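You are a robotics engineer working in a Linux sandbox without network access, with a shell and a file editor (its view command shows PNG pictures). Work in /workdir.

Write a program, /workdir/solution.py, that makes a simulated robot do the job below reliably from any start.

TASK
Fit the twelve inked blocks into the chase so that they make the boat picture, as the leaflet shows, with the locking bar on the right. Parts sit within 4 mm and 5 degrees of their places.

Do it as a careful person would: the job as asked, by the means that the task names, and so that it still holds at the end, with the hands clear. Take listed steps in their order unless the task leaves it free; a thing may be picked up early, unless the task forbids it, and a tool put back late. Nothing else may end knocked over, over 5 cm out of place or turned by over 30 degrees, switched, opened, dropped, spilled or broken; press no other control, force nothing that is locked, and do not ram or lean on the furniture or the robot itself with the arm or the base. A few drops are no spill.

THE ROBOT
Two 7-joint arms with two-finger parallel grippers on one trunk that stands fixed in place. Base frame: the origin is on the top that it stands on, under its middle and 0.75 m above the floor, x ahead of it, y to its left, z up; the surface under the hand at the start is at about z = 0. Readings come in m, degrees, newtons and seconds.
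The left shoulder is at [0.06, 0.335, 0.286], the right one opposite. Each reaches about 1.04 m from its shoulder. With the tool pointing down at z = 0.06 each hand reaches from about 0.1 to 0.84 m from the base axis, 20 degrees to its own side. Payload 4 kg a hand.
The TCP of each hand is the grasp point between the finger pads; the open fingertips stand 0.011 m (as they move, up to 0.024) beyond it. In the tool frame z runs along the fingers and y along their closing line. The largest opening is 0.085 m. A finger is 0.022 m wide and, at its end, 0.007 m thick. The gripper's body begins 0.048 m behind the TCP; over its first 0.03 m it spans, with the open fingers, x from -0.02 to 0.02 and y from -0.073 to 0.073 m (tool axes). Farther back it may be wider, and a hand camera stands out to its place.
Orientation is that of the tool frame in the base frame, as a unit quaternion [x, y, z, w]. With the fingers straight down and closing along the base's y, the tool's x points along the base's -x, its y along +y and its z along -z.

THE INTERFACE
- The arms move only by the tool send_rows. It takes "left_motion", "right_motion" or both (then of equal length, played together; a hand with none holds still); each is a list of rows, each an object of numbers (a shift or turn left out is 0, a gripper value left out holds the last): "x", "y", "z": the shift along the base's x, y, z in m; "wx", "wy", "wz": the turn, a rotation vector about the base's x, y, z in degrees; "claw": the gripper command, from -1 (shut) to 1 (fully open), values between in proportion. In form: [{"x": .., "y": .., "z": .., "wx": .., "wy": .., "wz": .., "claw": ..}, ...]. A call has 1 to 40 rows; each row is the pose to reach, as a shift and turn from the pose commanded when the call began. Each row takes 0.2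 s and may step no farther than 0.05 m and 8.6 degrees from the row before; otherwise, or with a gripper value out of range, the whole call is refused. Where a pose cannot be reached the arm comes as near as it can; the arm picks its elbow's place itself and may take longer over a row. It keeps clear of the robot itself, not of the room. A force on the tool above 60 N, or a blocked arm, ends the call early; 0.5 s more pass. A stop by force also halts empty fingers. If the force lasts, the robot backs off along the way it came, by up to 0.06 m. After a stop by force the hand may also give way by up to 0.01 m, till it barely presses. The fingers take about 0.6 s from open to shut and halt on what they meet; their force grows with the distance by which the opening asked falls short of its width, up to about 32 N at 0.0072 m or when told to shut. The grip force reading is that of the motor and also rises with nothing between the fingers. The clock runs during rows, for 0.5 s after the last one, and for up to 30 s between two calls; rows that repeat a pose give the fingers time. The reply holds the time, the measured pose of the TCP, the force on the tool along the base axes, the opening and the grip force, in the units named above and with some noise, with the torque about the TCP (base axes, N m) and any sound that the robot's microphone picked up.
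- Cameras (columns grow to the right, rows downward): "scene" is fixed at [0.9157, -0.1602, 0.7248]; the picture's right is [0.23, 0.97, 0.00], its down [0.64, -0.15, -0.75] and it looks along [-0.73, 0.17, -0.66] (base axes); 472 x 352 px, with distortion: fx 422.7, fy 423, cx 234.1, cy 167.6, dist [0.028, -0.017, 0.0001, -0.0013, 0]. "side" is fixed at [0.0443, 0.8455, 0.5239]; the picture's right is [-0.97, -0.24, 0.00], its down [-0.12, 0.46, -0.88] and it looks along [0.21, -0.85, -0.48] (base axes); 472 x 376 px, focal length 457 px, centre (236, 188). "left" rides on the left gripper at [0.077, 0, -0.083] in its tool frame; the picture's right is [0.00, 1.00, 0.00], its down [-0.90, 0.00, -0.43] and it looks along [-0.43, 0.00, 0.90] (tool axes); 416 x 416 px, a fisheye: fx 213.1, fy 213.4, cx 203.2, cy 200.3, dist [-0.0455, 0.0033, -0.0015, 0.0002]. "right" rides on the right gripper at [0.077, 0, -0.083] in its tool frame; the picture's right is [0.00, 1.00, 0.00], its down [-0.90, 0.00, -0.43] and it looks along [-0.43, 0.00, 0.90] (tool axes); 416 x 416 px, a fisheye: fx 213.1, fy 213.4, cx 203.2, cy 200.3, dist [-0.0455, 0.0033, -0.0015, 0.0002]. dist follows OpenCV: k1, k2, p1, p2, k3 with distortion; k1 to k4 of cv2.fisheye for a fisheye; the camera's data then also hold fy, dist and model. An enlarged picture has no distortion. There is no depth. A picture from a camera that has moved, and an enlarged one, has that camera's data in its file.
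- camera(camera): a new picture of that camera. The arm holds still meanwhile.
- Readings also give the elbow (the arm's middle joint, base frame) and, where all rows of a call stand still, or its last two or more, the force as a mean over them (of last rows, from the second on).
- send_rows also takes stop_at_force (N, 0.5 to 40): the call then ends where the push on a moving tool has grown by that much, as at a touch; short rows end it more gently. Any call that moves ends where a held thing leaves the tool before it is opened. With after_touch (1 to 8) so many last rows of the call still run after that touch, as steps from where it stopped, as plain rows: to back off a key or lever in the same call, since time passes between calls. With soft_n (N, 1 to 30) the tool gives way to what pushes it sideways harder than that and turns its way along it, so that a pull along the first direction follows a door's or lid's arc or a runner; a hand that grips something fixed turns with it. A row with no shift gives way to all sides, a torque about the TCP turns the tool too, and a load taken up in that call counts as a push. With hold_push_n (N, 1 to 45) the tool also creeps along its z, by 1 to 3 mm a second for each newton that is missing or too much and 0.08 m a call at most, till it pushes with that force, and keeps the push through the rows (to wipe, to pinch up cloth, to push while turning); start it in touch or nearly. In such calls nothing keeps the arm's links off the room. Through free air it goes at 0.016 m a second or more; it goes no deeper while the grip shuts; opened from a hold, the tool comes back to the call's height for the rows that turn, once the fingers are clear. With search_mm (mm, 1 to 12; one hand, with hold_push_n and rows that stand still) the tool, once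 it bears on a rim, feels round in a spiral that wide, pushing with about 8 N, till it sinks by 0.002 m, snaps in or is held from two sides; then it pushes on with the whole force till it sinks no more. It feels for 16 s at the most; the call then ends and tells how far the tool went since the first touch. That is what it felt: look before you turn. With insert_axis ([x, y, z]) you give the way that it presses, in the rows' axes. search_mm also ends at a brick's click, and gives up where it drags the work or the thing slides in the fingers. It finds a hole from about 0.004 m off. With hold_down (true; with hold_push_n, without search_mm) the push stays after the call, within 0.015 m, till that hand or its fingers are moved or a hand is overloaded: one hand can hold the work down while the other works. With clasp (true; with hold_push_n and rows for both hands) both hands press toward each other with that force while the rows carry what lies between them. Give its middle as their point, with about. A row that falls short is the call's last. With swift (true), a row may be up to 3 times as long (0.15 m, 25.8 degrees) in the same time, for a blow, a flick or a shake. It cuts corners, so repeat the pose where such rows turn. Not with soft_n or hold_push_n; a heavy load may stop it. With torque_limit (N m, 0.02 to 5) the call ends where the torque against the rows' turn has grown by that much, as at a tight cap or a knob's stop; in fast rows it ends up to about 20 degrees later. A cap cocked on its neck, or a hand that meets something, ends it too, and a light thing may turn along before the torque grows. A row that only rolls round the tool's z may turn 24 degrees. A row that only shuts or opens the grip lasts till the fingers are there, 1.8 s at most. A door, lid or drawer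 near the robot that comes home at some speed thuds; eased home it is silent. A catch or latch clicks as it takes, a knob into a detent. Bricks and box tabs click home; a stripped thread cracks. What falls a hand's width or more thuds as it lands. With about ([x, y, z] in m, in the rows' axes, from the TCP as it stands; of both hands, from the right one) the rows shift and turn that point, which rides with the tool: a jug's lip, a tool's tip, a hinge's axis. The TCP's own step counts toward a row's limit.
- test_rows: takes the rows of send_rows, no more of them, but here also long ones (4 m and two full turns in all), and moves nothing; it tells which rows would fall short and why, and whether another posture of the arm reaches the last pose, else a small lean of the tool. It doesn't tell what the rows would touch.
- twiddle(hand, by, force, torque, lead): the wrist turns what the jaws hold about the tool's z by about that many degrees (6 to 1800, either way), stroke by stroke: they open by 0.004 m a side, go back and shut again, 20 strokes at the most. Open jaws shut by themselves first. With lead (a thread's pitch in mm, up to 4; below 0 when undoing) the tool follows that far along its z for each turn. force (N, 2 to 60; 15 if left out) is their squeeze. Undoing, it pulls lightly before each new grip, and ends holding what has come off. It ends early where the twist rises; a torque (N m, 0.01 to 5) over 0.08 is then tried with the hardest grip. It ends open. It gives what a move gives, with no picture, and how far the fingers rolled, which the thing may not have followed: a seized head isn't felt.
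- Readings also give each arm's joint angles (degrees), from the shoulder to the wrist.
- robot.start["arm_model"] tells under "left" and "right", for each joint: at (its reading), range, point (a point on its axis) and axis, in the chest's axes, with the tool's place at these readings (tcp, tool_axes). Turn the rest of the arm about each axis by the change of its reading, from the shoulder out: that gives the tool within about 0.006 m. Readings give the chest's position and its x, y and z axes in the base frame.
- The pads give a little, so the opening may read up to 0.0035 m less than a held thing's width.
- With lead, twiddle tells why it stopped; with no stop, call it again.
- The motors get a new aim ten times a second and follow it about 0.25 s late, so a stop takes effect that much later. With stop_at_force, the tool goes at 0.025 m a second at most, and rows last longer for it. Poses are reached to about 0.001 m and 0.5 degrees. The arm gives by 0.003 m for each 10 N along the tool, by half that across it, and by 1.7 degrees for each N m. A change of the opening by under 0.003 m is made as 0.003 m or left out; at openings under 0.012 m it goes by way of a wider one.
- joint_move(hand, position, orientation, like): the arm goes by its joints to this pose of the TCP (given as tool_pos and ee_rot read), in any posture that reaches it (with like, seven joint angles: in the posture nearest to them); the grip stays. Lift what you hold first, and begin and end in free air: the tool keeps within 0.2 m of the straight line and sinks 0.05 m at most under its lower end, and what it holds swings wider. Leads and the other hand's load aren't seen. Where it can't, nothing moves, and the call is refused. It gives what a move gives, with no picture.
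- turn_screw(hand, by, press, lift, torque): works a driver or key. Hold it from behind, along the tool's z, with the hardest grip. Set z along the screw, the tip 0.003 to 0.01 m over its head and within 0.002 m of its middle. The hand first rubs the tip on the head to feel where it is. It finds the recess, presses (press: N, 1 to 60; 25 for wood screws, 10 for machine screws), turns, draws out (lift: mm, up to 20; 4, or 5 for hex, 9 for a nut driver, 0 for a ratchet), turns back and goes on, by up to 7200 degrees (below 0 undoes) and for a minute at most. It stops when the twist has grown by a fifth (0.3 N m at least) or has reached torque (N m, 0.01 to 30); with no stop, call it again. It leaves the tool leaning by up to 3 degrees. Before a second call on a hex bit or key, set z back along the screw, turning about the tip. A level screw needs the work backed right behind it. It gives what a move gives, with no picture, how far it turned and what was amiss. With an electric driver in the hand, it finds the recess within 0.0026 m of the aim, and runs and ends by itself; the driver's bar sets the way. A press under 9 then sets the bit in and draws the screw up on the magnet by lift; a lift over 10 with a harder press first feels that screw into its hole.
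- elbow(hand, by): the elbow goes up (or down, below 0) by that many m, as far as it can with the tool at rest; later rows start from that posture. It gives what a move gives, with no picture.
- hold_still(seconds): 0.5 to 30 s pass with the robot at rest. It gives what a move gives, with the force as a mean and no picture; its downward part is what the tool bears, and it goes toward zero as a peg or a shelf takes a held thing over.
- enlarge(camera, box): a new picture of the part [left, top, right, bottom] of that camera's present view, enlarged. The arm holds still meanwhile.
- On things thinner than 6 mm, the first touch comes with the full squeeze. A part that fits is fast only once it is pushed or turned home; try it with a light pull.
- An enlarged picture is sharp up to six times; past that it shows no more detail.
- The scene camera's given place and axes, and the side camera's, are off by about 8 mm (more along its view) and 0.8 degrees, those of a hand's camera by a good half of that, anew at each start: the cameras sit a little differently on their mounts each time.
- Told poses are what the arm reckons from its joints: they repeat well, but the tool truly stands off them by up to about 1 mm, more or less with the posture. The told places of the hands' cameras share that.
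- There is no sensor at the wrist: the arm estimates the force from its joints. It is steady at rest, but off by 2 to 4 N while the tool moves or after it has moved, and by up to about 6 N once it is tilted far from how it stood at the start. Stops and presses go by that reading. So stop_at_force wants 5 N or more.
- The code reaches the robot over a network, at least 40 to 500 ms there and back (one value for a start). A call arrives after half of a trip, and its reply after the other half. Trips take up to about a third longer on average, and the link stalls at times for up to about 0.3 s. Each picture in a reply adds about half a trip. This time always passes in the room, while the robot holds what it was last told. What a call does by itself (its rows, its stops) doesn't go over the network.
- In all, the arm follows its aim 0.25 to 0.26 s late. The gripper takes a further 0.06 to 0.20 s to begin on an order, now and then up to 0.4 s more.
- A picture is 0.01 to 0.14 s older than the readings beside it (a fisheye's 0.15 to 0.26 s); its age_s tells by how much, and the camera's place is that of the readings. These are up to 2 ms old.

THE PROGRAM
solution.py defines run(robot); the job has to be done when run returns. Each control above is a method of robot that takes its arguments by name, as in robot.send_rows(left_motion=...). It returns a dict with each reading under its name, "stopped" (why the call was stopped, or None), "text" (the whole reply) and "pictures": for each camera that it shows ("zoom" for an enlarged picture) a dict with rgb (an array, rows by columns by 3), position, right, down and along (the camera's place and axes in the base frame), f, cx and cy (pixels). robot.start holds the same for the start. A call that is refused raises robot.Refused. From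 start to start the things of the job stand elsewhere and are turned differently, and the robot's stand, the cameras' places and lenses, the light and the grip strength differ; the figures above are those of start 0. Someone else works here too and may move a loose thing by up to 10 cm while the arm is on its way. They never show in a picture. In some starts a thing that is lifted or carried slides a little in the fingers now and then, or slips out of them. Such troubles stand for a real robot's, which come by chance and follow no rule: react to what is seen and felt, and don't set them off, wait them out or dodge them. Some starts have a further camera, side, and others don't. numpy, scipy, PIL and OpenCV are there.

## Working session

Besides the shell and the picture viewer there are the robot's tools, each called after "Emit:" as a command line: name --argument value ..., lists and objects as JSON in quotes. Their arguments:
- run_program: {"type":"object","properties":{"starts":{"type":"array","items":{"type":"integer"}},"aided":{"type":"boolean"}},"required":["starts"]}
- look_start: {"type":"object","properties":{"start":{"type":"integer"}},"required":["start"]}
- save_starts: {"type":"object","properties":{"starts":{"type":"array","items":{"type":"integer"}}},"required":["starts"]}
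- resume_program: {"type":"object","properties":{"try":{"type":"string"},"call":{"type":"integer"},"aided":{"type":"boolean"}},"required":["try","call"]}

Start 0 reads:
t: 0.0
left_tool_pos: [0.415, 0.1983, 0.3035]
left_ee_rot: [0.0, 1.0, 0.0, 0.0]
left_ft_force: [0.0, 0.0, 0.0]
left_wrist_torque: [0.0, 0.0, 0.0]
left_finger_gap: 0.0853
left_grasp_force: 0.1
left_joint angles: [-0.7, 12.2, -25.8, 94.9, 5.5, 74.2, 153.9]
left_elbow: [0.146, 0.337, 0.6981]
right_tool_pos: [0.4411, -0.1299, 0.2662]
right_ee_rot: [0.0, 1.0, 0.0, 0.0]
right_ft_force: [0.0, 0.0, 0.0]
right_wrist_torque: [0.0, 0.0, 0.0]
right_finger_gap: 0.0853
right_grasp_force: 0.0
right_joint angles: [2.2, 22.9, -36.4, 90.5, 14.1, 71.3, 139.0]
right_elbow: [0.22, -0.33, 0.6751]
chest position: [-0.0001, 0.0, 0.2857]
chest axes: [[1.0, 0.0, 0.0], [0.0, 1.0, 0.0], [0.0, 0.0, 1.0]]
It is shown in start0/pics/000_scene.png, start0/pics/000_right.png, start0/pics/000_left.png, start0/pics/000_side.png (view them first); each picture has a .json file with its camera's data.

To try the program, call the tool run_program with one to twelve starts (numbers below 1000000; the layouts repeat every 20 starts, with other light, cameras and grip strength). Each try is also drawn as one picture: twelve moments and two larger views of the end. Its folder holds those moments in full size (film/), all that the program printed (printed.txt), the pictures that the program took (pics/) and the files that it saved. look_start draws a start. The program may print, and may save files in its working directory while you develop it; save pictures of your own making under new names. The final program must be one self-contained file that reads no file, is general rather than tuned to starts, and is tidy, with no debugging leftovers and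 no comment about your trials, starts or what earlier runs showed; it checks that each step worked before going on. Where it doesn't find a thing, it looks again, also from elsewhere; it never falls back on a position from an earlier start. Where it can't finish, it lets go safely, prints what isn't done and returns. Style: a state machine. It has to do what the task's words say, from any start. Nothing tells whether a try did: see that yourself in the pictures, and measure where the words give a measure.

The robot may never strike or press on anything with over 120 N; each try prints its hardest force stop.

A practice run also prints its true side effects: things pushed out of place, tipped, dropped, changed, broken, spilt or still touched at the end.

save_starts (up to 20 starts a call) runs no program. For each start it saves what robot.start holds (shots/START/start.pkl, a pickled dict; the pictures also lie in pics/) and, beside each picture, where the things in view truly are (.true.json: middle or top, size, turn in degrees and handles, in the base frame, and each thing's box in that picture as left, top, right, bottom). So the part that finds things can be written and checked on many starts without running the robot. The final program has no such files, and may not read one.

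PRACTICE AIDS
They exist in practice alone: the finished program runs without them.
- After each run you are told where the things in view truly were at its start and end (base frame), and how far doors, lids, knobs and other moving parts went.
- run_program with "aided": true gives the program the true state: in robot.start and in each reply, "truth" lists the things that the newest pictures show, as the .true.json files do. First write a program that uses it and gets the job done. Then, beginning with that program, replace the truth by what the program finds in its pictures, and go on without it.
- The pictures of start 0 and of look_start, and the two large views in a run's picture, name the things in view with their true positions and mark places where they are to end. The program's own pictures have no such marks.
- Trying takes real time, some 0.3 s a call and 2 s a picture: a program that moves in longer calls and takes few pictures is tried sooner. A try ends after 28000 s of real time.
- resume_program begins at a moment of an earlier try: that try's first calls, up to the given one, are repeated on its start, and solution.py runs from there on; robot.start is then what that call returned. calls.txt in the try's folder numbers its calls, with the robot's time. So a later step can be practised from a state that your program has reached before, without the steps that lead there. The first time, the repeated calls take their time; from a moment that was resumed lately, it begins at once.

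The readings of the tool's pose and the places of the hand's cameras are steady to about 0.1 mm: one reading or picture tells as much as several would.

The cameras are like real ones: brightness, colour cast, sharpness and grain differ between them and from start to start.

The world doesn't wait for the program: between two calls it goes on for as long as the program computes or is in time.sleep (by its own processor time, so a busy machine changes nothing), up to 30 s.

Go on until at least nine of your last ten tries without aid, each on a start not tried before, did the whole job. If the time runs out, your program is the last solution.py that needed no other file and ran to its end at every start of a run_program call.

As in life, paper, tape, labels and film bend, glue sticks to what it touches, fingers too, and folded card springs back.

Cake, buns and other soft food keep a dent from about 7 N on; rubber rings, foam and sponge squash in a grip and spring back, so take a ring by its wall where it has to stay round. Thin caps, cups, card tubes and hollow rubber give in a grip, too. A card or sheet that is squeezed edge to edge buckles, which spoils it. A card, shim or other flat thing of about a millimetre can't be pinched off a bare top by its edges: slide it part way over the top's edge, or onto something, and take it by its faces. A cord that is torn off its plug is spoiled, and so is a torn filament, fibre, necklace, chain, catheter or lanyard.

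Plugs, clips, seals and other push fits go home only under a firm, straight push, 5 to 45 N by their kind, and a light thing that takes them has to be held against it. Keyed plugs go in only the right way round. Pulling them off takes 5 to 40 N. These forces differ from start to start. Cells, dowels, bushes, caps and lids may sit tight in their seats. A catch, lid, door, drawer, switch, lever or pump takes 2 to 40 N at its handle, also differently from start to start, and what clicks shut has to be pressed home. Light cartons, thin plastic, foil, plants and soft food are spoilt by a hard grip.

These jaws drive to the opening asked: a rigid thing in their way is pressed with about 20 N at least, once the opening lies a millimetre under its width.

```bash
cd /workdir; ls -laR . | head -60; cat start0/pics/*.json; nproc; python3 -c "import cv2, numpy, scipy; print(cv2.__version__, numpy.__version__, scipy.__version__)"
```

```text
.:
total 16
drwxr-xr-x  4 agent agent 4096 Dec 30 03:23 .
drwxr-xr-x 22 root  root  4096 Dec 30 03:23 ..
drwxr-xr-x  2 agent agent 4096 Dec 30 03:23 pics
drwxr-xr-x  3 agent agent 4096 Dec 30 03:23 start0

./pics:
total 8
drwxr-xr-x 2 agent agent 4096 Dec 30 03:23 .
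drwxr-xr-x 4 agent agent 4096 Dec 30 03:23 ..

./start0:
total 12
drwxr-xr-x 3 agent agent 4096 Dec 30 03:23 .
drwxr-xr-x 4 agent agent 4096 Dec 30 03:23 ..
drwxr-xr-x 2 agent agent 4096 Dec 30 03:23 pics

./start0/pics:
total 1120
drwxr-xr-x 2 agent agent   4096 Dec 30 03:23 .
drwxr-xr-x 3 agent agent   4096 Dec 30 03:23 ..
-rw-r--r-- 1 agent agent    274 Jan  1  1970 000_left.json
-rw-r--r-- 1 agent agent 257149 Jan  1  1970 000_left.png
-rw-r--r-- 1 agent agent    271 Jan  1  1970 000_right.json
-rw-r--r-- 1 agent agent 275871 Jan  1  1970 000_right.png
-rw-r--r-- 1 agent agent    275 Jan  1  1970 000_scene.json
-rw-r--r-- 1 agent agent 286621 Jan  1  1970 000_scene.png
-rw-r--r-- 1 agent agent    198 Jan  1  1970 000_side.json
-rw-r--r-- 1 agent agent 298670 Jan  1  1970 000_side.png
{"position": [0.3376, 0.1972, 0.3861], "right": [-0.0005, 1.0, -0.0006], "down": [0.9026, 0.0008, 0.4304], "along": [0.4304, -0.0003, -0.9026], "f": 213.1, "cx": 203.2, "cy": 200.3, "fy": 213.4, "dist": [-0.0455, 0.0033, -0.0015, 0.0002], "model": "fisheye", "age_s": 0.227}{"position": [0.3643, -0.1301, 0.3491], "right": [0.0004, 1.0, -0.0006], "down": [0.9025, 0.0, 0.4309], "along": [0.4309, -0.0008, -0.9025], "f": 213.1, "cx": 203.2, "cy": 200.3, "fy": 213.4, "dist": [-0.0455, 0.0033, -0.0015, 0.0002], "model": "fisheye", "age_s": 0.226}{"position": [0.9157, -0.1602, 0.7248], "right": [0.2326, 0.9726, 0.0], "down": [0.6413, -0.1533, -0.7518], "along": [-0.7312, 0.1748, -0.6594], "f": 422.7, "cx": 234.1, "cy": 167.6, "fy": 423.0, "dist": [0.028, -0.017, 0.0001, -0.0013, 0], "model": "radial", "age_s": 0.087}{"position": [0.0443, 0.8455, 0.5239], "right": [-0.9698, -0.2439, 0.0], "down": [-0.1163, 0.4623, -0.8791], "along": [0.2144, -0.8525, -0.4767], "f": 456.7, "cx": 236.0, "cy": 188.0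, "age_s": 0.07}2
4.12.0 2.3.5 1.16.1
```

View /workdir/start0/pics/000_scene.png

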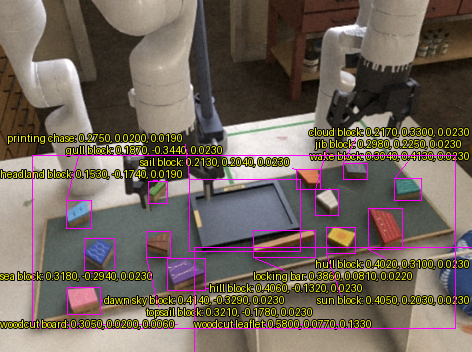

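View /workdir/start0/pics/000_right.png

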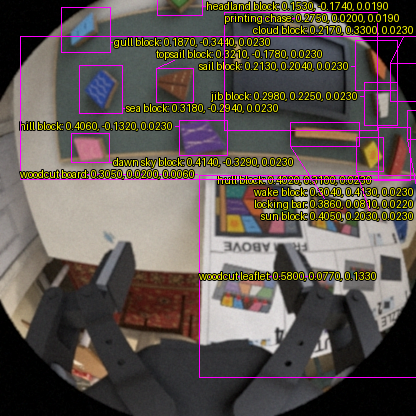

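View /workdir/start0/pics/000_left.png

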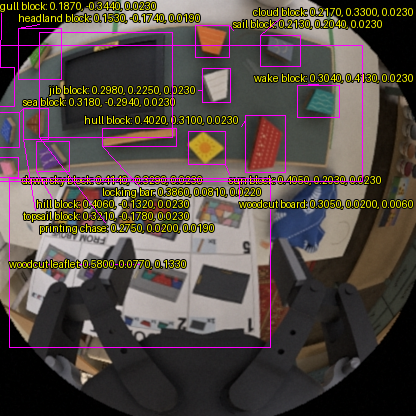

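View /workdir/start0/pics/000_side.png

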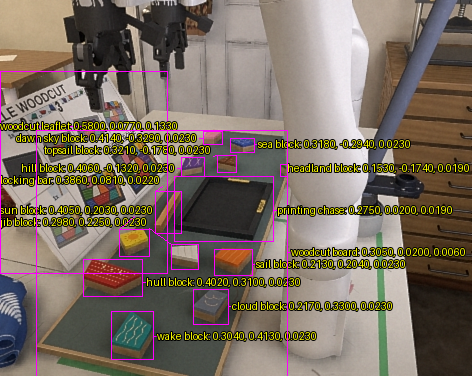

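Emit:
save_starts --starts '[0,1,2,3,4,5,6,7,8,9,10,11,12,13,14,15,16,17,18,19]'

```text
shots/0: start.pkl, pics/000_scene.true.json, pics/000_right.true.json, pics/000_left.true.json, pics/000_side.true.json
shots/1: start.pkl, pics/000_scene.true.json, pics/000_right.true.json, pics/000_left.true.json, pics/000_side.true.json
shots/2: start.pkl, pics/000_scene.true.json, pics/000_right.true.json, pics/000_left.true.json, pics/000_side.true.json
shots/3: start.pkl, pics/000_scene.true.json, pics/000_right.true.json, pics/000_left.true.json, pics/000_side.true.json
shots/4: start.pkl, pics/000_scene.true.json, pics/000_right.true.json, pics/000_left.true.json, pics/000_side.true.json
shots/5: start.pkl, pics/000_scene.true.json, pics/000_right.true.json, pics/000_left.true.json, pics/000_side.true.json
shots/6: start.pkl, pics/000_scene.true.json, pics/000_right.true.json, pics/000_left.true.json, pics/000_side.true.json
shots/7: start.pkl, pics/000_scene.true.json, pics/000_right.true.json, pics/000_left.true.json, pics/000_side.true.json
shots/8: start.pkl, pics/000_scene.true.json, pics/000_right.true.json, pics/000_left.true.json, pics/000_side.true.json
shots/9: start.pkl, pics/000_scene.true.json, pics/000_right.true.json, pics/000_left.true.json, pics/000_side.true.json
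shots/10: start.pkl, pics/000_scene.true.json, pics/000_right.true.json, pics/000_left.true.json, pics/000_side.true.json
shots/11: start.pkl, pics/000_scene.true.json, pics/000_right.true.json, pics/000_left.true.json, pics/000_side.true.json
shots/12: start.pkl, pics/000_scene.true.json, pics/000_right.true.json, pics/000_left.true.json, pics/000_side.true.json
shots/13: start.pkl, pics/000_scene.true.json, pics/000_right.true.json, pics/000_left.true.json, pics/000_side.true.json
shots/14: start.pkl, pics/000_scene.true.json, pics/000_right.true.json, pics/000_left.true.json, pics/000_side.true.json
shots/15: start.pkl, pics/000_scene.true.json, pics/000_right.true.json, pics/000_left.true.json, pics/000_side.true.json
shots/16: start.pkl, pics/000_scene.true.json, pics/000_right.true.json, pics/000_left.true.json, pics/000_side.true.json
shots/17: start.pkl, pics/000_scene.true.json, pics/000_right.true.json, pics/000_left.true.json, pics/000_side.true.json
shots/18: start.pkl, pics/000_scene.true.json, pics/000_right.true.json, pics/000_left.true.json, pics/000_side.true.json
shots/19: start.pkl, pics/000_scene.true.json, pics/000_right.true.json, pics/000_left.true.json, pics/000_side.true.json
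```

```bash
cd /workdir; ls shots/0 shots/0/pics; python3 -c "
import pickle, json
s=pickle.load(open('shots/0/start.pkl','rb'))
for k,v in s.items():
    if k=='pictures':
        for c,p in v.items():
            print(c,{a:(b.shape if a=='rgb' else b) for a,b in p.items()})
    else: print(k,repr(v))
"; cat shots/0/pics/000_scene.true.json
```

```text
shots/0:
pics
start.pkl

shots/0/pics:
000_left.json
000_left.png
000_left.true.json
000_right.json
000_right.png
000_right.true.json
000_scene.json
000_scene.png
000_scene.true.json
000_side.json
000_side.png
000_side.true.json
stopped None
text 't: 0.0\nleft_tool_pos: [0.415, 0.1983, 0.3035]\nleft_ee_rot: [0.0, 1.0, 0.0, 0.0]\nleft_ft_force: [0.0, 0.0, 0.0]\nleft_wrist_torque: [0.0, 0.0, 0.0]\nleft_finger_gap: 0.0853\nleft_grasp_force: 0.1\nleft_joint angles: [-0.7, 12.2, -25.8, 94.9, 5.5, 74.2, 153.9]\nleft_elbow: [0.146, 0.337, 0.6981]\nright_tool_pos: [0.4411, -0.1299, 0.2662]\nright_ee_rot: [0.0, 1.0, 0.0, 0.0]\nright_ft_force: [0.0, 0.0, 0.0]\nright_wrist_torque: [0.0, 0.0, 0.0]\nright_finger_gap: 0.0853\nright_grasp_force: 0.0\nright_joint angles: [2.2, 22.9, -36.4, 90.5, 14.1, 71.3, 139.0]\nright_elbow: [0.22, -0.33, 0.6751]\nchest position: [-0.0001, 0.0, 0.2857]\nchest axes: [[1.0, 0.0, 0.0], [0.0, 1.0, 0.0], [0.0, 0.0, 1.0]]'
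t 0.0
left_tool_pos [0.415, 0.1983, 0.3035]
left_ee_rot [0.0, 1.0, 0.0, 0.0]
left_ft_force [0.0, 0.0, 0.0]
left_wrist_torque [0.0, 0.0, 0.0]
left_finger_gap 0.0853
left_grasp_force 0.1
left_joint angles [-0.7, 12.2, -25.8, 94.9, 5.5, 74.2, 153.9]
left_elbow [0.146, 0.337, 0.6981]
right_tool_pos [0.4411, -0.1299, 0.2662]
right_ee_rot [0.0, 1.0, 0.0, 0.0]
right_ft_force [0.0, 0.0, 0.0]
right_wrist_torque [0.0, 0.0, 0.0]
right_finger_gap 0.0853
right_grasp_force 0.0
right_joint angles [2.2, 22.9, -36.4, 90.5, 14.1, 71.3, 139.0]
right_elbow [0.22, -0.33, 0.6751]
chest position [-0.0001, 0.0, 0.2857]
chest axes [[1.0, 0.0, 0.0], [0.0, 1.0, 0.0], [0.0, 0.0, 1.0]]
scene {'position': array([ 0.9157, -0.1602,  0.7248]), 'right': array([0.2326, 0.9726, 0.    ]), 'down': array([ 0.6413, -0.1533, -0.7518]), 'along': array([-0.7312,  0.1748, -0.6594]), 'f': 422.7, 'cx': 234.1, 'cy': 167.6, 'fy': 423.0, 'dist': array([ 0.028 , -0.017 ,  0.0001, -0.0013,  0.    ]), 'model': 'radial', 'age_s': 0.087, 'rgb': (352, 472, 3)}
right {'position': array([ 0.3643, -0.1301,  0.3491]), 'right': array([ 4.e-04,  1.e+00, -6.e-04]), 'down': array([0.9025, 0.    , 0.4309]), 'along': array([ 4.309e-01, -8.000e-04, -9.025e-01]), 'f': 213.1, 'cx': 203.2, 'cy': 200.3, 'fy': 213.4, 'dist': array([-0.0455,  0.0033, -0.0015,  0.0002]), 'model': 'fisheye', 'age_s': 0.226, 'rgb': (416, 416, 3)}
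left {'position': array([0.3376, 0.1972, 0.3861]), 'right': array([-5.e-04,  1.e+00, -6.e-04]), 'down': array([9.026e-01, 8.000e-04, 4.304e-01]), 'along': array([ 4.304e-01, -3.000e-04, -9.026e-01]), 'f': 213.1, 'cx': 203.2, 'cy': 200.3, 'fy': 213.4, 'dist': array([-0.0455,  0.0033, -0.0015,  0.0002]), 'model': 'fisheye', 'age_s': 0.227, 'rgb': (416, 416, 3)}
side {'position': array([0.0443, 0.8455, 0.5239]), 'right': array([-0.9698, -0.2439,  0.    ]), 'down': array([-0.1163,  0.4623, -0.8791]), 'along': array([ 0.2144, -0.8525, -0.4767]), 'f': 456.7, 'cx': 236.0, 'cy': 188.0, 'age_s': 0.07, 'rgb': (376, 472, 3)}
arm_model {'left': {'at': [-0.73, 12.16, -25.77, 94.86, 5.46, 74.23, 153.93], 'range': [[-175.0, 175.0], [-126.0, 126.0], [-175.0, 175.0], [2.0, 145.0], [-175.0, 175.0], [-117.0, 117.0], [-175.0, 175.0]], 'point': [[0.06, 0.33, -0.1283], [0.0599, 0.3354, 0.0], [0.1042, 0.3423, 0.2057], [0.1458, 0.3371, 0.4119], [0.3234, 0.2433, 0.3559], [0.415, 0.1984, 0.3271], [0.4149, 0.1983, 0.1596]], 'axis': [[0.0, 0.0, -1.0], [-0.0127, 0.9999, 0.0], [0.2106, 0.0027, 0.9776], [0.4136, 0.9059, -0.0916], [0.8648, -0.4223, -0.2718], [0.4388, 0.8986, 0.0001], [0.0, 0.0001, -1.0]], 'slides': [False, False, False, False, False, False, False], 'tcp': [0.4149, 0.1983, 0.0176], 'tool_axes': [[-1.0, -0.0008, 0.0], [-0.0008, 1.0, 0.0001], [0.0, 0.0001, -1.0]]}, 'right': {'at': [2.2, 22.86, -36.41, 90.48, 14.12, 71.3, 139.0], 'range': [[-175.0, 175.0], [-126.0, 126.0], [-175.0, 175.0], [2.0, 145.0], [-175.0, 175.0], [-117.0, 117.0], [-175.0, 175.0]], 'point': [[0.06, -0.33, -0.1283], [0.0602, -0.3354, 0.0], [0.1421, -0.3386, 0.1939], [0.2201, -0.3305, 0.3892], [0.3654, -0.1959, 0.3239], [0.441, -0.13, 0.29], [0.441, -0.1298, 0.1226]], 'axis': [[0.0, 0.0, 1.0], [-0.0384, 0.9993, 0.0], [-0.3882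, -0.0149, -0.9215], [-0.5775, 0.7831, 0.2306], [-0.7149, -0.6215, 0.3203], [-0.6562, 0.7546, -0.0005], [-0.0005, 0.0001, 1.0]], 'slides': [False, False, False, False, False, False, False], 'tcp': [0.4411, -0.1299, -0.0195], 'tool_axes': [[-1.0, -0.0001, -0.0005], [-0.0001, 1.0, -0.0001], [0.0005, -0.0001, -1.0]]}}
{"time_s": 0.0, "things": [{"name": "hull block", "centre": [0.402, 0.31, 0.023], "size": [0.101, 0.044, 0.022], "yaw": 170.0, "tilt": 0, "foot_top_z": [0.012, 0.034], "box": [368, 208, 402, 249]}, {"name": "sea block", "centre": [0.318, -0.294, 0.023], "size": [0.051, 0.044, 0.022], "yaw": 42.0, "tilt": 0, "foot_top_z": [0.012, 0.034], "box": [84, 238, 114, 270]}, {"name": "wake block", "centre": [0.304, 0.413, 0.023], "size": [0.061, 0.044, 0.022], "yaw": 89.0, "tilt": 0, "foot_top_z": [0.012, 0.034], "box": [394, 178, 421, 200]}, {"name": "dawn sky block", "centre": [0.414, -0.329, 0.023], "size": [0.05, 0.046, 0.022], "yaw": -166.0, "tilt": 0, "foot_top_z": [0.012, 0.034], "box": [67, 287, 100, 314]}, {"name": "headland block", "centre": [0.153, -0.174, 0.019], "size": [0.061, 0.048, 0.022], "yaw": -35.0, "tilt": 13, "foot_top_z": [0.0, 0.039], "box": [148, 181, 167, 203]}, {"name": "jib block", "centre": [0.298, 0.225, 0.023], "size": [0.045, 0.048, 0.022], "yaw": -70.0, "tilt": 0, "foot_top_z": [0.012, 0.034], "box": [315, 189, 338, 215]}, {"name": "locking bar", "centre": [0.386, 0.081, 0.022], "size": [0.014, 0.138, 0.02], "yaw": -176.0, "tilt": 0, "foot_top_z": [0.012, 0.032], "box": [253, 230, 315, 257]}, {"name": "sail block", "centre": [0.213, 0.204, 0.023], "size": [0.051, 0.048, 0.022], "yaw": -105.0, "tilt": 0, "foot_top_z": [0.012, 0.034], "box": [296, 169, 320, 189]}, {"name": "hill block", "centre": [0.406, -0.132, 0.023], "size": [0.063, 0.048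, 0.022], "yaw": -80.0, "tilt": 0, "foot_top_z": [0.012, 0.034], "box": [167, 258, 205, 290]}, {"name": "cloud block", "centre": [0.217, 0.33, 0.023], "size": [0.037, 0.046, 0.022], "yaw": -10.0, "tilt": 0, "foot_top_z": [0.012, 0.034], "box": [343, 163, 367, 179]}, {"name": "topsail block", "centre": [0.321, -0.178, 0.023], "size": [0.053, 0.046, 0.022], "yaw": 168.0, "tilt": 0, "foot_top_z": [0.012, 0.034], "box": [146, 231, 170, 257]}, {"name": "sun block", "centre": [0.405, 0.203, 0.023], "size": [0.043, 0.046, 0.022], "yaw": -49.0, "tilt": 0, "foot_top_z": [0.012, 0.034], "box": [326, 227, 355, 253]}, {"name": "gull block", "centre": [0.187, -0.344, 0.023], "size": [0.052, 0.046, 0.022], "yaw": 11.0, "tilt": 0, "foot_top_z": [0.012, 0.034], "box": [66, 200, 91, 228]}, {"name": "woodcut leaflet", "centre": [0.58, 0.077, 0.133], "size": [0.42, 0.193, 0.265], "yaw": -93.0, "tilt": 0, "foot_top_z": [0.0, 0.265], "box": [194, 247, 484, 354]}, {"name": "woodcut board", "centre": [0.305, 0.02, 0.006], "size": [0.88, 0.27, 0.012], "yaw": -90.0, "tilt": 0, "foot_top_z": [0.0, 0.012], "box": [32, 155, 455, 328]}, {"name": "printing chase", "centre": [0.275, 0.02, 0.019], "size": [0.219, 0.163, 0.014], "yaw": -90.0, "tilt": 0, "foot_top_z": [0.012, 0.026], "box": [189, 179, 300, 251]}]}
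```

```bash
cd /workdir; python3 -c "
import json,glob
for i in range(20):
    T={}
    for f in glob.glob(f'shots/{i}/pics/*.true.json'):
        for t in json.load(open(f))['things']: T[t['name']]=t
    print('--',i, len(glob.glob(f'shots/{i}/pics/*.true.json')))
    for n in sorted(T):
        t=T[n]; print('  %-16s'%n,t['centre'],t['size'],t['yaw'],t['tilt'],t['foot_top_z'], {k:v for k,v in t.items() if k not in ('name','centre','size','yaw','tilt','foot_top_z','box')} or '')
"
```

```text
-- 0 4
  cloud block      [0.217, 0.33, 0.023] [0.037, 0.046, 0.022] -10.0 0 [0.012, 0.034] 
  dawn sky block   [0.414, -0.329, 0.023] [0.05, 0.046, 0.022] -166.0 0 [0.012, 0.034] 
  gull block       [0.187, -0.344, 0.023] [0.052, 0.046, 0.022] 11.0 0 [0.012, 0.034] 
  headland block   [0.153, -0.174, 0.019] [0.061, 0.048, 0.022] -35.0 13 [0.0, 0.039] 
  hill block       [0.406, -0.132, 0.023] [0.063, 0.048, 0.022] -80.0 0 [0.012, 0.034] 
  hull block       [0.402, 0.31, 0.023] [0.101, 0.044, 0.022] 170.0 0 [0.012, 0.034] 
  jib block        [0.298, 0.225, 0.023] [0.045, 0.048, 0.022] -70.0 0 [0.012, 0.034] 
  locking bar      [0.386, 0.081, 0.022] [0.014, 0.138, 0.02] -176.0 0 [0.012, 0.032] 
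  printing chase   [0.275, 0.02, 0.019] [0.219, 0.163, 0.014] -90.0 0 [0.012, 0.026] 
  sail block       [0.213, 0.204, 0.023] [0.051, 0.048, 0.022] -105.0 0 [0.012, 0.034] 
  sea block        [0.318, -0.294, 0.023] [0.051, 0.044, 0.022] 42.0 0 [0.012, 0.034] 
  sun block        [0.405, 0.203, 0.023] [0.043, 0.046, 0.022] -49.0 0 [0.012, 0.034] 
  topsail block    [0.321, -0.178, 0.023] [0.053, 0.046, 0.022] 168.0 0 [0.012, 0.034] 
  wake block       [0.304, 0.413, 0.023] [0.061, 0.044, 0.022] 89.0 0 [0.012, 0.034] 
  woodcut board    [0.305, 0.02, 0.006] [0.88, 0.27, 0.012] -90.0 0 [0.0, 0.012] 
  woodcut leaflet  [0.58, 0.077, 0.133] [0.42, 0.193, 0.265] -93.0 0 [0.0, 0.265] 
-- 1 4
  cloud block      [0.217, 0.33, 0.023] [0.037, 0.046, 0.022] -10.0 0 [0.012, 0.034] 
  dawn sky block   [0.383, -0.364, 0.023] [0.05, 0.046, 0.022] -172.0 0 [0.012, 0.034] 
  gull block       [0.195, -0.318, 0.023] [0.052, 0.046, 0.022] 101.0 0 [0.012, 0.034] 
  headland block   [0.208, -0.179, 0.023] [0.061, 0.048, 0.022] 66.0 0 [0.012, 0.034] 
  hill block       [0.403, -0.149, 0.023] [0.063, 0.048, 0.022] 164.0 0 [0.012, 0.034] 
  hull block       [0.359, 0.355, 0.023] [0.101, 0.044, 0.022] 55.0 0 [0.012, 0.034] 
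  jib block        [0.298, 0.225, 0.023] [0.045, 0.048, 0.022] -70.0 0 [0.012, 0.034] 
  locking bar      [0.405, 0.02, 0.022] [0.014, 0.138, 0.02] 0.0 0 [0.012, 0.032] Traceback (most recent call last):
  File "<string>", line 9, in <module>
    t=T[n]; print('  %-16s'%n,t['centre'],t['size'],t['yaw'],t['tilt'],t['foot_top_z'], {k:v for k,v in t.items() if k not in ('name','centre','size','yaw','tilt','foot_top_z','box')} or '')
                                          ~^^^^^^^^
KeyError: 'size'
```

```bash
cd /workdir; mkdir -p v; python3 -c "
import cv2,numpy as np
ims=[cv2.resize(cv2.imread(f'shots/0/pics/000_{c}.png'),None,fx=2,fy=2,interpolation=cv2.INTER_CUBIC) for c in ['scene','side','left','right']]
W=np.zeros((752+832,944*2,3),np.uint8)
W[:704,:944]=ims[0];W[:752,944:]=ims[1];W[752:,:832]=ims[2];W[752:,944:944+832]=ims[3]
cv2.imwrite('v/a.png',W)
"
```

```text
(no output)
```

View /workdir/v/a.png

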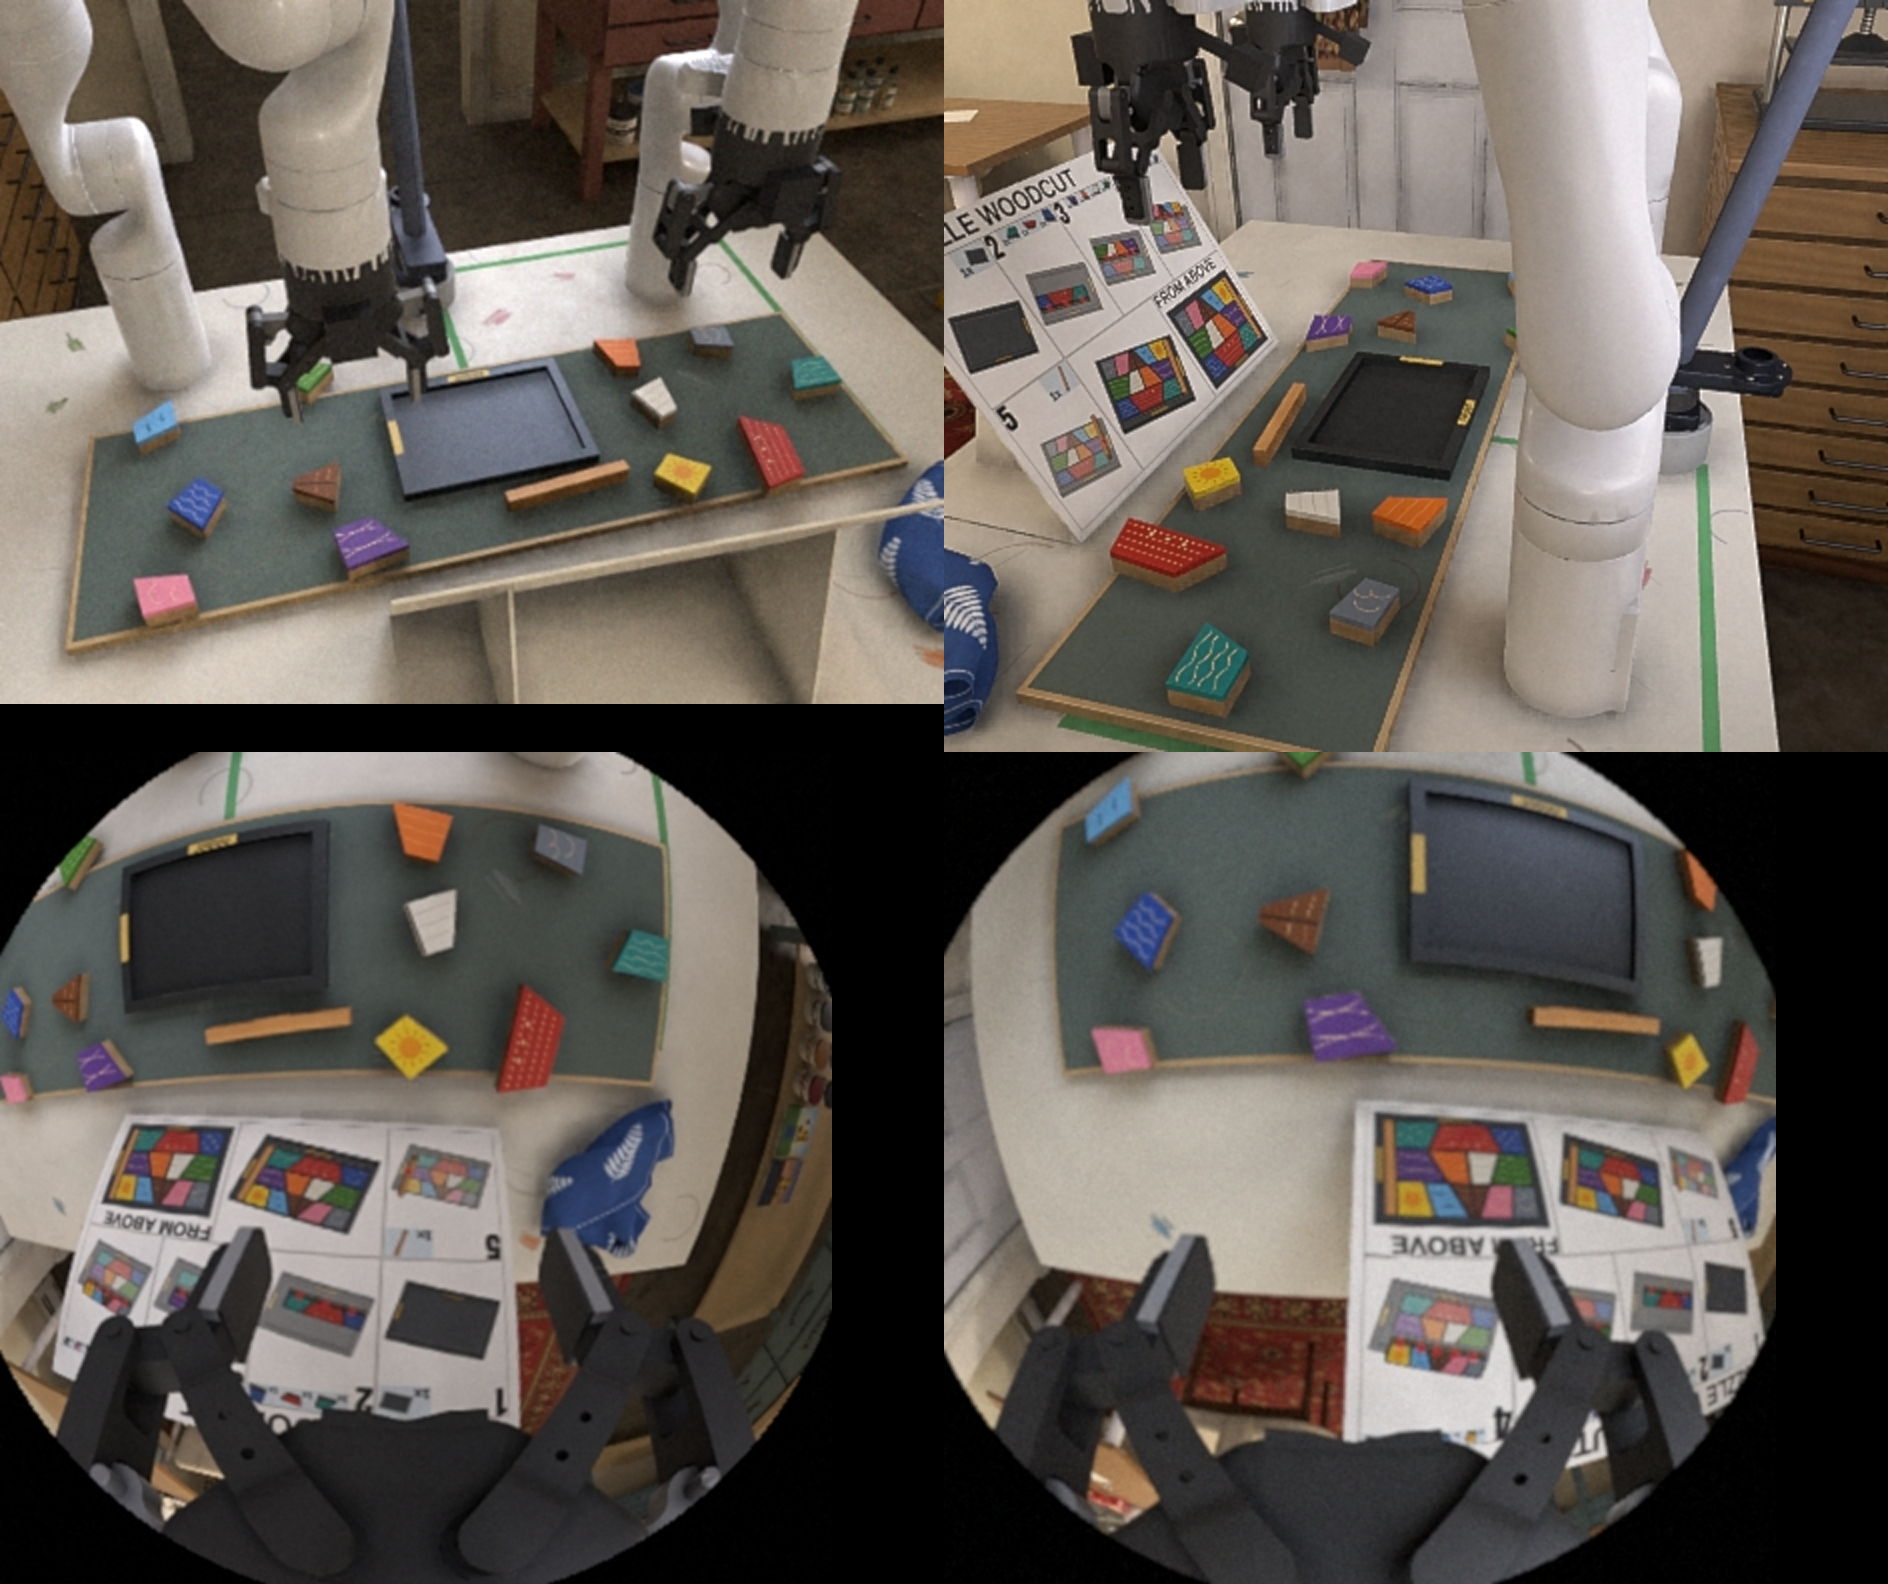

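```bash
cd /workdir; python3 -c "
import json,glob
for i in range(20):
    T={}
    for f in glob.glob(f'shots/{i}/pics/*.true.json'):
        for t in json.load(open(f))['things']: T[t['name']]=t
    print('--',i, len(glob.glob(f'shots/{i}/pics/*.true.json')), len(T))
    s=''
    for n in sorted(T):
        t=T[n]
        if 'size' not in t: print('   ',t); continue
        s+=' %s %d,%d,%d y%d%s;'%(n.split()[-1 if n.startswith('wood') else 0][:5],*[round(1000*c) for c in t['centre']],t['yaw'],' TILT%d'%t['tilt'] if t['tilt'] else '')
    print(s)
"
```

```text
-- 0 4 16
 cloud 217,330,23 y-10; dawn 414,-329,23 y-166; gull 187,-344,23 y11; headl 153,-174,19 y-35 TILT13; hill 406,-132,23 y-80; hull 402,310,23 y170; jib 298,225,23 y-70; locki 386,81,22 y-176; print 275,20,19 y-90; sail 213,204,23 y-105; sea 318,-294,23 y42; sun 405,203,23 y-49; topsa 321,-178,23 y168; wake 304,413,23 y89; board 305,20,6 y-90; leafl 580,77,133 y-93;
-- 1 4 16
    {'name': 'napkin', 'centre': [0.562, 0.427, 0.018], 'corners': [[0.538, 0.352, 0.016], [0.649, 0.41, 0.004], [0.607, 0.506, 0.011], [0.454, 0.488, 0.006]], 'top_z': 0.05, 'own_corners': [[0.598, 0.461, 0.001], [0.642, 0.378, 0.001], [0.567, 0.5, 0.001], [0.527, 0.52, 0.001]], 'lies_open': 0.22, 'box': [278, 121, 357, 231]}
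 cloud 217,330,23 y-10; dawn 383,-364,23 y-172; gull 195,-318,23 y101; headl 208,-179,23 y66; hill 403,-149,23 y164; hull 359,355,23 y55; jib 298,225,23 y-70; locki 405,20,22 y0; sail 214,204,23 y-105; sea 303,-348,23 y82; sun 376,229,23 y-88; topsa 299,-170,23 y-170; wake 322,476,20 y-163 TILT30; board 305,20,6 y-90; leafl 575,0,133 y-92;
-- 2 4 16
    {'name': 'napkin', 'centre': [0.512, 0.377, 0.018], 'corners': [[0.488, 0.302, 0.016], [0.599, 0.36, 0.004], [0.557, 0.456, 0.011], [0.404, 0.438, 0.006]], 'top_z': 0.05, 'own_corners': [[0.548, 0.411, 0.001], [0.592, 0.328, 0.001], [0.517, 0.45, 0.001], [0.477, 0.47, 0.001]], 'lies_open': 0.22, 'box': [313, 87, 375, 185]}
 cloud 167,280,23 y-10; dawn 363,-428,23 y-147; gull 159,-432,23 y132; headl 112,-207,21 y17 TILT17; hill 350,-227,23 y-108; hull 340,299,23 y-82; jib 270,183,23 y-162; locki 349,-64,22 y180; sail 164,154,23 y-105; sea 304,-349,23 y103; sun 370,85,23 y176; topsa 249,-220,23 y-170; wake 249,325,23 y80; board 255,-30,6 y-90; leafl 525,65,133 y-87;
-- 3 4 16
    {'name': 'napkin', 'centre': [0.562, 0.527, 0.018], 'corners': [[0.538, 0.452, 0.016], [0.649, 0.51, 0.004], [0.607, 0.606, 0.011], [0.454, 0.588, 0.006]], 'top_z': 0.05, 'own_corners': [[0.598, 0.561, 0.001], [0.642, 0.478, 0.001], [0.567, 0.6, 0.001], [0.527, 0.62, 0.001]], 'lies_open': 0.22, 'box': [227, 119, 307, 218]}
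 cloud 217,430,23 y-10; dawn 388,-250,23 y-85; gull 207,-227,23 y8; headl 119,-76,11 y-161; hill 388,-69,23 y-75; hull 390,449,23 y-82; jib 298,325,23 y-70; locki 426,63,22 y8; print 275,120,19 y-90; sail 214,304,23 y-105; sea 305,-253,23 y48; sun 407,271,23 y20; topsa 299,-70,23 y-170; wake 307,513,23 y47; board 305,120,6 y-90;
-- 4 4 16
    {'name': 'napkin', 'centre': [0.562, 0.527, 0.018], 'corners': [[0.538, 0.453, 0.016], [0.649, 0.511, 0.004], [0.607, 0.606, 0.011], [0.454, 0.588, 0.006]], 'top_z': 0.05, 'own_corners': [[0.598, 0.561, 0.001], [0.642, 0.478, 0.001], [0.567, 0.6, 0.001], [0.527, 0.62, 0.001]], 'lies_open': 0.22, 'box': [210, 125, 295, 231]}
 cloud 217,430,23 y-10; dawn 408,-191,23 y59; gull 148,-268,17 y179 TILT21; headl 212,-80,23 y-100; hill 418,-76,23 y62; hull 403,462,23 y-126; jib 293,311,23 y9; locki 432,60,22 y15; sail 213,304,23 y-105; sea 302,-234,23 y-65; sun 369,288,23 y10; topsa 299,-70,23 y-170; wake 288,529,23 y-11; board 305,120,6 y-90; leafl 583,190,133 y-90;
-- 5 4 16
 cloud 217,280,23 y-10; dawn 449,-396,20 y89 TILT27; gull 180,-314,23 y-141; headl 178,-215,23 y14; hill 403,-205,23 y-142; hull 390,299,23 y-82; jib 298,175,23 y-70; locki 405,-30,22 y0; print 275,-30,19 y-90; sail 214,154,23 y-105; sea 352,-401,23 y118; sun 409,176,23 y-85; topsa 299,-220,23 y-170; wake 305,354,23 y-7; board 305,-30,6 y-90; leafl 578,-60,133 y-95;
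-- 6 4 16
    {'name': 'napkin', 'centre': [0.562, 0.527, 0.018], 'corners': [[0.538, 0.452, 0.016], [0.649, 0.51, 0.004], [0.607, 0.606, 0.011], [0.454, 0.588, 0.006]], 'top_z': 0.05, 'own_corners': [[0.598, 0.561, 0.001], [0.642, 0.478, 0.001], [0.567, 0.6, 0.001], [0.527, 0.62, 0.001]], 'lies_open': 0.22, 'box': [232, 126, 312, 229]}
 cloud 217,430,23 y-10; dawn 418,-265,23 y-56; gull 136,-212,17 y35 TILT16; headl 144,-96,17 y76 TILT16; hill 388,-69,23 y-75; hull 332,441,23 y-33; jib 313,341,23 y-14; locki 405,120,22 y0; print 275,120,19 y-90; sail 214,304,23 y-105; sea 308,-194,23 y37; sun 386,312,23 y-115; topsa 299,-70,23 y-170; wake 280,553,23 y-136; leafl 575,59,133 y-91;
-- 7 4 16
 cloud 217,330,23 y-10; dawn 424,-348,23 y27; gull 187,-321,23 y127; headl 165,-209,22 y-19 TILT19; hill 388,-169,23 y-75; hull 375,367,23 y-101; jib 298,225,23 y-70; locki 400,69,22 y19; print 275,20,19 y-90; sail 214,204,23 y-105; sea 306,-281,23 y-113; sun 410,228,23 y18; topsa 308,-145,23 y79; wake 299,375,23 y80; board 305,20,6 y-90; leafl 579,-58,133 y-85;
-- 8 4 16
    {'name': 'napkin', 'centre': [0.562, 0.377, 0.018], 'corners': [[0.538, 0.302, 0.016], [0.649, 0.36, 0.004], [0.607, 0.456, 0.011], [0.454, 0.438, 0.006]], 'top_z': 0.05, 'own_corners': [[0.598, 0.411, 0.001], [0.642, 0.328, 0.001], [0.567, 0.45, 0.001], [0.527, 0.47, 0.001]], 'lies_open': 0.22, 'box': [262, 164, 333, 256]}
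 cloud 217,280,23 y-10; dawn 397,-342,23 y111; gull 175,-348,23 y112; headl 183,-204,23 y153; hill 411,-215,23 y-25; hull 390,299,23 y-82; jib 350,157,23 y46; locki 405,-30,22 y0; sail 214,154,23 y-105; sea 307,-354,23 y140; sun 403,75,23 y94; topsa 299,-220,23 y-170; wake 302,361,23 y-106; board 305,-30,6 y-90; leafl 583,-51,133 y-89;
-- 9 4 16
 cloud 217,330,23 y-10; dawn 429,-386,23 y-2; gull 185,-328,23 y-160; headl 179,-197,23 y171; hill 403,-185,23 y-147; hull 399,309,23 y-54; jib 306,242,23 y-86; locki 405,20,22 y0; print 275,20,19 y-90; sail 214,204,23 y-105; sea 300,-309,23 y-71; sun 434,142,23 y93; topsa 299,-170,23 y-170; wake 289,351,23 y-108; board 305,20,6 y-90; leafl 592,-3,133 y-91;
-- 10 4 16
    {'name': 'napkin', 'centre': [0.562, 0.477, 0.018], 'corners': [[0.538, 0.402, 0.016], [0.649, 0.46, 0.004], [0.607, 0.556, 0.011], [0.454, 0.538, 0.006]], 'top_z': 0.05, 'own_corners': [[0.598, 0.511, 0.001], [0.642, 0.428, 0.001], [0.567, 0.55, 0.001], [0.527, 0.57, 0.001]], 'lies_open': 0.22, 'box': [220, 136, 303, 239]}
 cloud 217,380,23 y-10; dawn 449,-309,20 y115 TILT20; gull 176,-332,23 y61; headl 204,-163,23 y31; hill 388,-119,23 y-75; hull 396,469,23 y119; jib 298,275,23 y-70; locki 405,70,22 y0; sail 214,254,23 y-105; sea 345,-290,23 y6; sun 406,235,23 y-118; topsa 299,-120,23 y-170; wake 299,408,23 y-18; board 305,70,6 y-90; leafl 583,174,133 y-88;
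-- 11 4 16
    {'name': 'napkin', 'centre': [0.562, 0.527, 0.018], 'corners': [[0.538, 0.452, 0.016], [0.649, 0.51, 0.004], [0.607, 0.606, 0.011], [0.454, 0.588, 0.006]], 'top_z': 0.05, 'own_corners': [[0.598, 0.561, 0.001], [0.642, 0.478, 0.001], [0.567, 0.6, 0.001], [0.527, 0.62, 0.001]], 'lies_open': 0.22, 'box': [239, 154, 314, 248]}
 cloud 217,430,23 y-10; dawn 447,-251,21 y161 TILT21; gull 156,-207,19 y58 TILT16; headl 187,-89,23 y-69; hill 420,-66,23 y-54; hull 390,449,23 y-82; jib 360,332,23 y-31; locki 405,120,22 y0; print 275,120,19 y-90; sail 214,304,23 y-105; sea 324,-251,23 y143; sun 437,231,23 y-89; topsa 299,-70,23 y-170; wake 299,475,23 y80; leafl 578,99,133 y-91;
-- 12 4 16
    {'name': 'napkin', 'centre': [0.562, 0.427, 0.018], 'corners': [[0.538, 0.353, 0.016], [0.649, 0.411, 0.004], [0.607, 0.506, 0.011], [0.454, 0.488, 0.006]], 'top_z': 0.05, 'own_corners': [[0.598, 0.461, 0.001], [0.642, 0.378, 0.001], [0.567, 0.5, 0.001], [0.527, 0.52, 0.001]], 'lies_open': 0.22, 'box': [247, 136, 324, 236]}
 cloud 217,330,23 y-10; dawn 401,-344,23 y63; gull 164,-271,22 y53 TILT21; headl 136,-178,11 y61; hill 405,-189,23 y-63; hull 390,349,23 y-82; jib 298,225,23 y-70; locki 439,32,22 y4; sail 213,204,23 y-105; sea 307,-279,23 y82; sun 417,188,23 y-25; topsa 300,-156,23 y123; wake 299,375,23 y80; board 305,20,6 y-90; leafl 579,-5,133 y-91;
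-- 13 4 16
 cloud 217,330,23 y-10; dawn 390,-273,23 y-158; gull 157,-383,19 y115 TILT20; headl 178,-180,23 y-54; hill 393,-146,23 y-161; hull 388,377,23 y81; jib 298,225,23 y-70; locki 400,-25,22 y12; print 275,20,19 y-90; sail 134,172,11 y16; sea 337,-378,23 y-26; sun 405,119,23 y174; topsa 295,-204,23 y160; wake 299,375,23 y80; board 305,20,6 y-90; leafl 586,42,133 y-93;
-- 14 4 16
 cloud 217,430,23 y-10; dawn 389,-212,23 y-120; gull 126,-243,11 y-73; headl 166,-118,22 y43 TILT19; hill 388,-69,23 y-75; hull 364,408,23 y162; jib 298,325,23 y-70; locki 435,83,22 y-11; print 275,120,19 y-90; sail 213,304,23 y-105; sea 304,-183,23 y-45; sun 397,260,23 y164; topsa 299,-70,23 y-170; wake 299,540,23 y-45; board 305,120,6 y-90; leafl 586,126,133 y-88;
-- 15 4 16
 cloud 217,330,23 y-10; dawn 405,-270,23 y-123; gull 160,-344,20 y-112 TILT19; headl 167,-203,23 y13 TILT21; hill 388,-169,23 y-75; hull 394,373,23 y-126; jib 298,225,23 y-70; locki 395,-35,22 y179; print 275,20,19 y-90; sail 214,204,23 y-105; sea 295,-316,23 y-11; sun 428,142,23 y80; topsa 310,-162,23 y-63; wake 299,375,23 y80; board 305,20,6 y-90; leafl 589,20,133 y-89;
-- 16 4 16
    {'name': 'napkin', 'centre': [0.562, 0.527, 0.018], 'corners': [[0.538, 0.452, 0.016], [0.649, 0.51, 0.004], [0.607, 0.606, 0.011], [0.454, 0.588, 0.006]], 'top_z': 0.05, 'own_corners': [[0.598, 0.561, 0.001], [0.642, 0.478, 0.001], [0.567, 0.6, 0.001], [0.527, 0.62, 0.001]], 'lies_open': 0.22, 'box': [203, 167, 293, 271]}
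 cloud 217,430,23 y-10; dawn 390,-278,23 y-103; gull 131,-246,11 y22; headl 198,-101,23 y131; hill 388,-69,23 y-75; hull 378,407,23 y-8; jib 298,325,23 y-70; locki 405,120,22 y0; print 275,120,19 y-90; sail 143,255,18 y28 TILT17; sea 302,-234,23 y-65; sun 387,339,23 y176; topsa 299,-70,23 y-170; wake 307,505,23 y84; board 305,120,6 y-90;
-- 17 4 16
    {'name': 'napkin', 'centre': [0.562, 0.327, 0.018], 'corners': [[0.538, 0.252, 0.016], [0.649, 0.31, 0.004], [0.607, 0.406, 0.011], [0.454, 0.388, 0.006]], 'top_z': 0.05, 'own_corners': [[0.598, 0.361, 0.001], [0.642, 0.278, 0.001], [0.567, 0.4, 0.001], [0.527, 0.42, 0.001]], 'lies_open': 0.22, 'box': [278, 106, 350, 199]}
 cloud 217,230,23 y-10; dawn 383,-432,23 y26; gull 174,-466,23 y-108; headl 212,-280,23 y-100; hill 411,-249,23 y131; hull 384,241,23 y62; jib 298,125,23 y-70; locki 405,-80,22 y0; sail 214,104,23 y-105; sea 285,-385,23 y-111; sun 386,112,23 y-115; topsa 299,-270,23 y-170; wake 328,371,20 y166 TILT20; board 305,-80,6 y-90; leafl 582,-93,133 y-93;
-- 18 4 16
 cloud 217,330,23 y-10; dawn 389,-313,23 y-120; gull 162,-308,21 y-175 TILT23; headl 134,-170,11 y109; hill 421,-129,23 y-66; hull 390,349,23 y-82; jib 298,225,23 y-70; locki 405,20,22 y0; print 275,20,19 y-90; sail 214,204,23 y-105; sea 303,-361,23 y158; sun 407,156,23 y145; topsa 299,-170,23 y-170; wake 306,363,23 y-138; board 305,20,6 y-90; leafl 585,-63,133 y-93;
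-- 19 4 16
 cloud 217,430,23 y-10; dawn 383,-229,23 y87; gull 123,-205,11 y112; headl 144,-70,11 y92; hill 418,-65,23 y76; hull 383,463,23 y-114; jib 298,325,23 y-70; locki 408,194,22 y-173; print 275,120,19 y-90; sail 214,304,23 y-105; sea 302,-272,23 y-52; sun 424,335,23 y169; topsa 324,-57,23 y-36; wake 275,555,23 y61; board 305,120,6 y-90; leafl 584,42,133 y-89;
```

```bash
cd /workdir; python3 -c "
import cv2,numpy as np
ims=[cv2.imread(f'shots/{i}/pics/000_scene.png') for i in range(20)]
print([i.shape for i in ims])
ims=[cv2.resize(i,(472,352)) for i in ims]
cv2.imwrite('v/a.png',np.vstack([np.hstack(ims[r*4:r*4+4]) for r in range(5)]))
"
```

```text
[(352, 472, 3), (352, 472, 3), (352, 472, 3), (352, 472, 3), (352, 472, 3), (352, 472, 3), (352, 472, 3), (352, 472, 3), (352, 472, 3), (352, 472, 3), (352, 472, 3), (352, 472, 3), (352, 472, 3), (352, 472, 3), (352, 472, 3), (352, 472, 3), (352, 472, 3), (352, 472, 3), (352, 472, 3), (352, 472, 3)]
```

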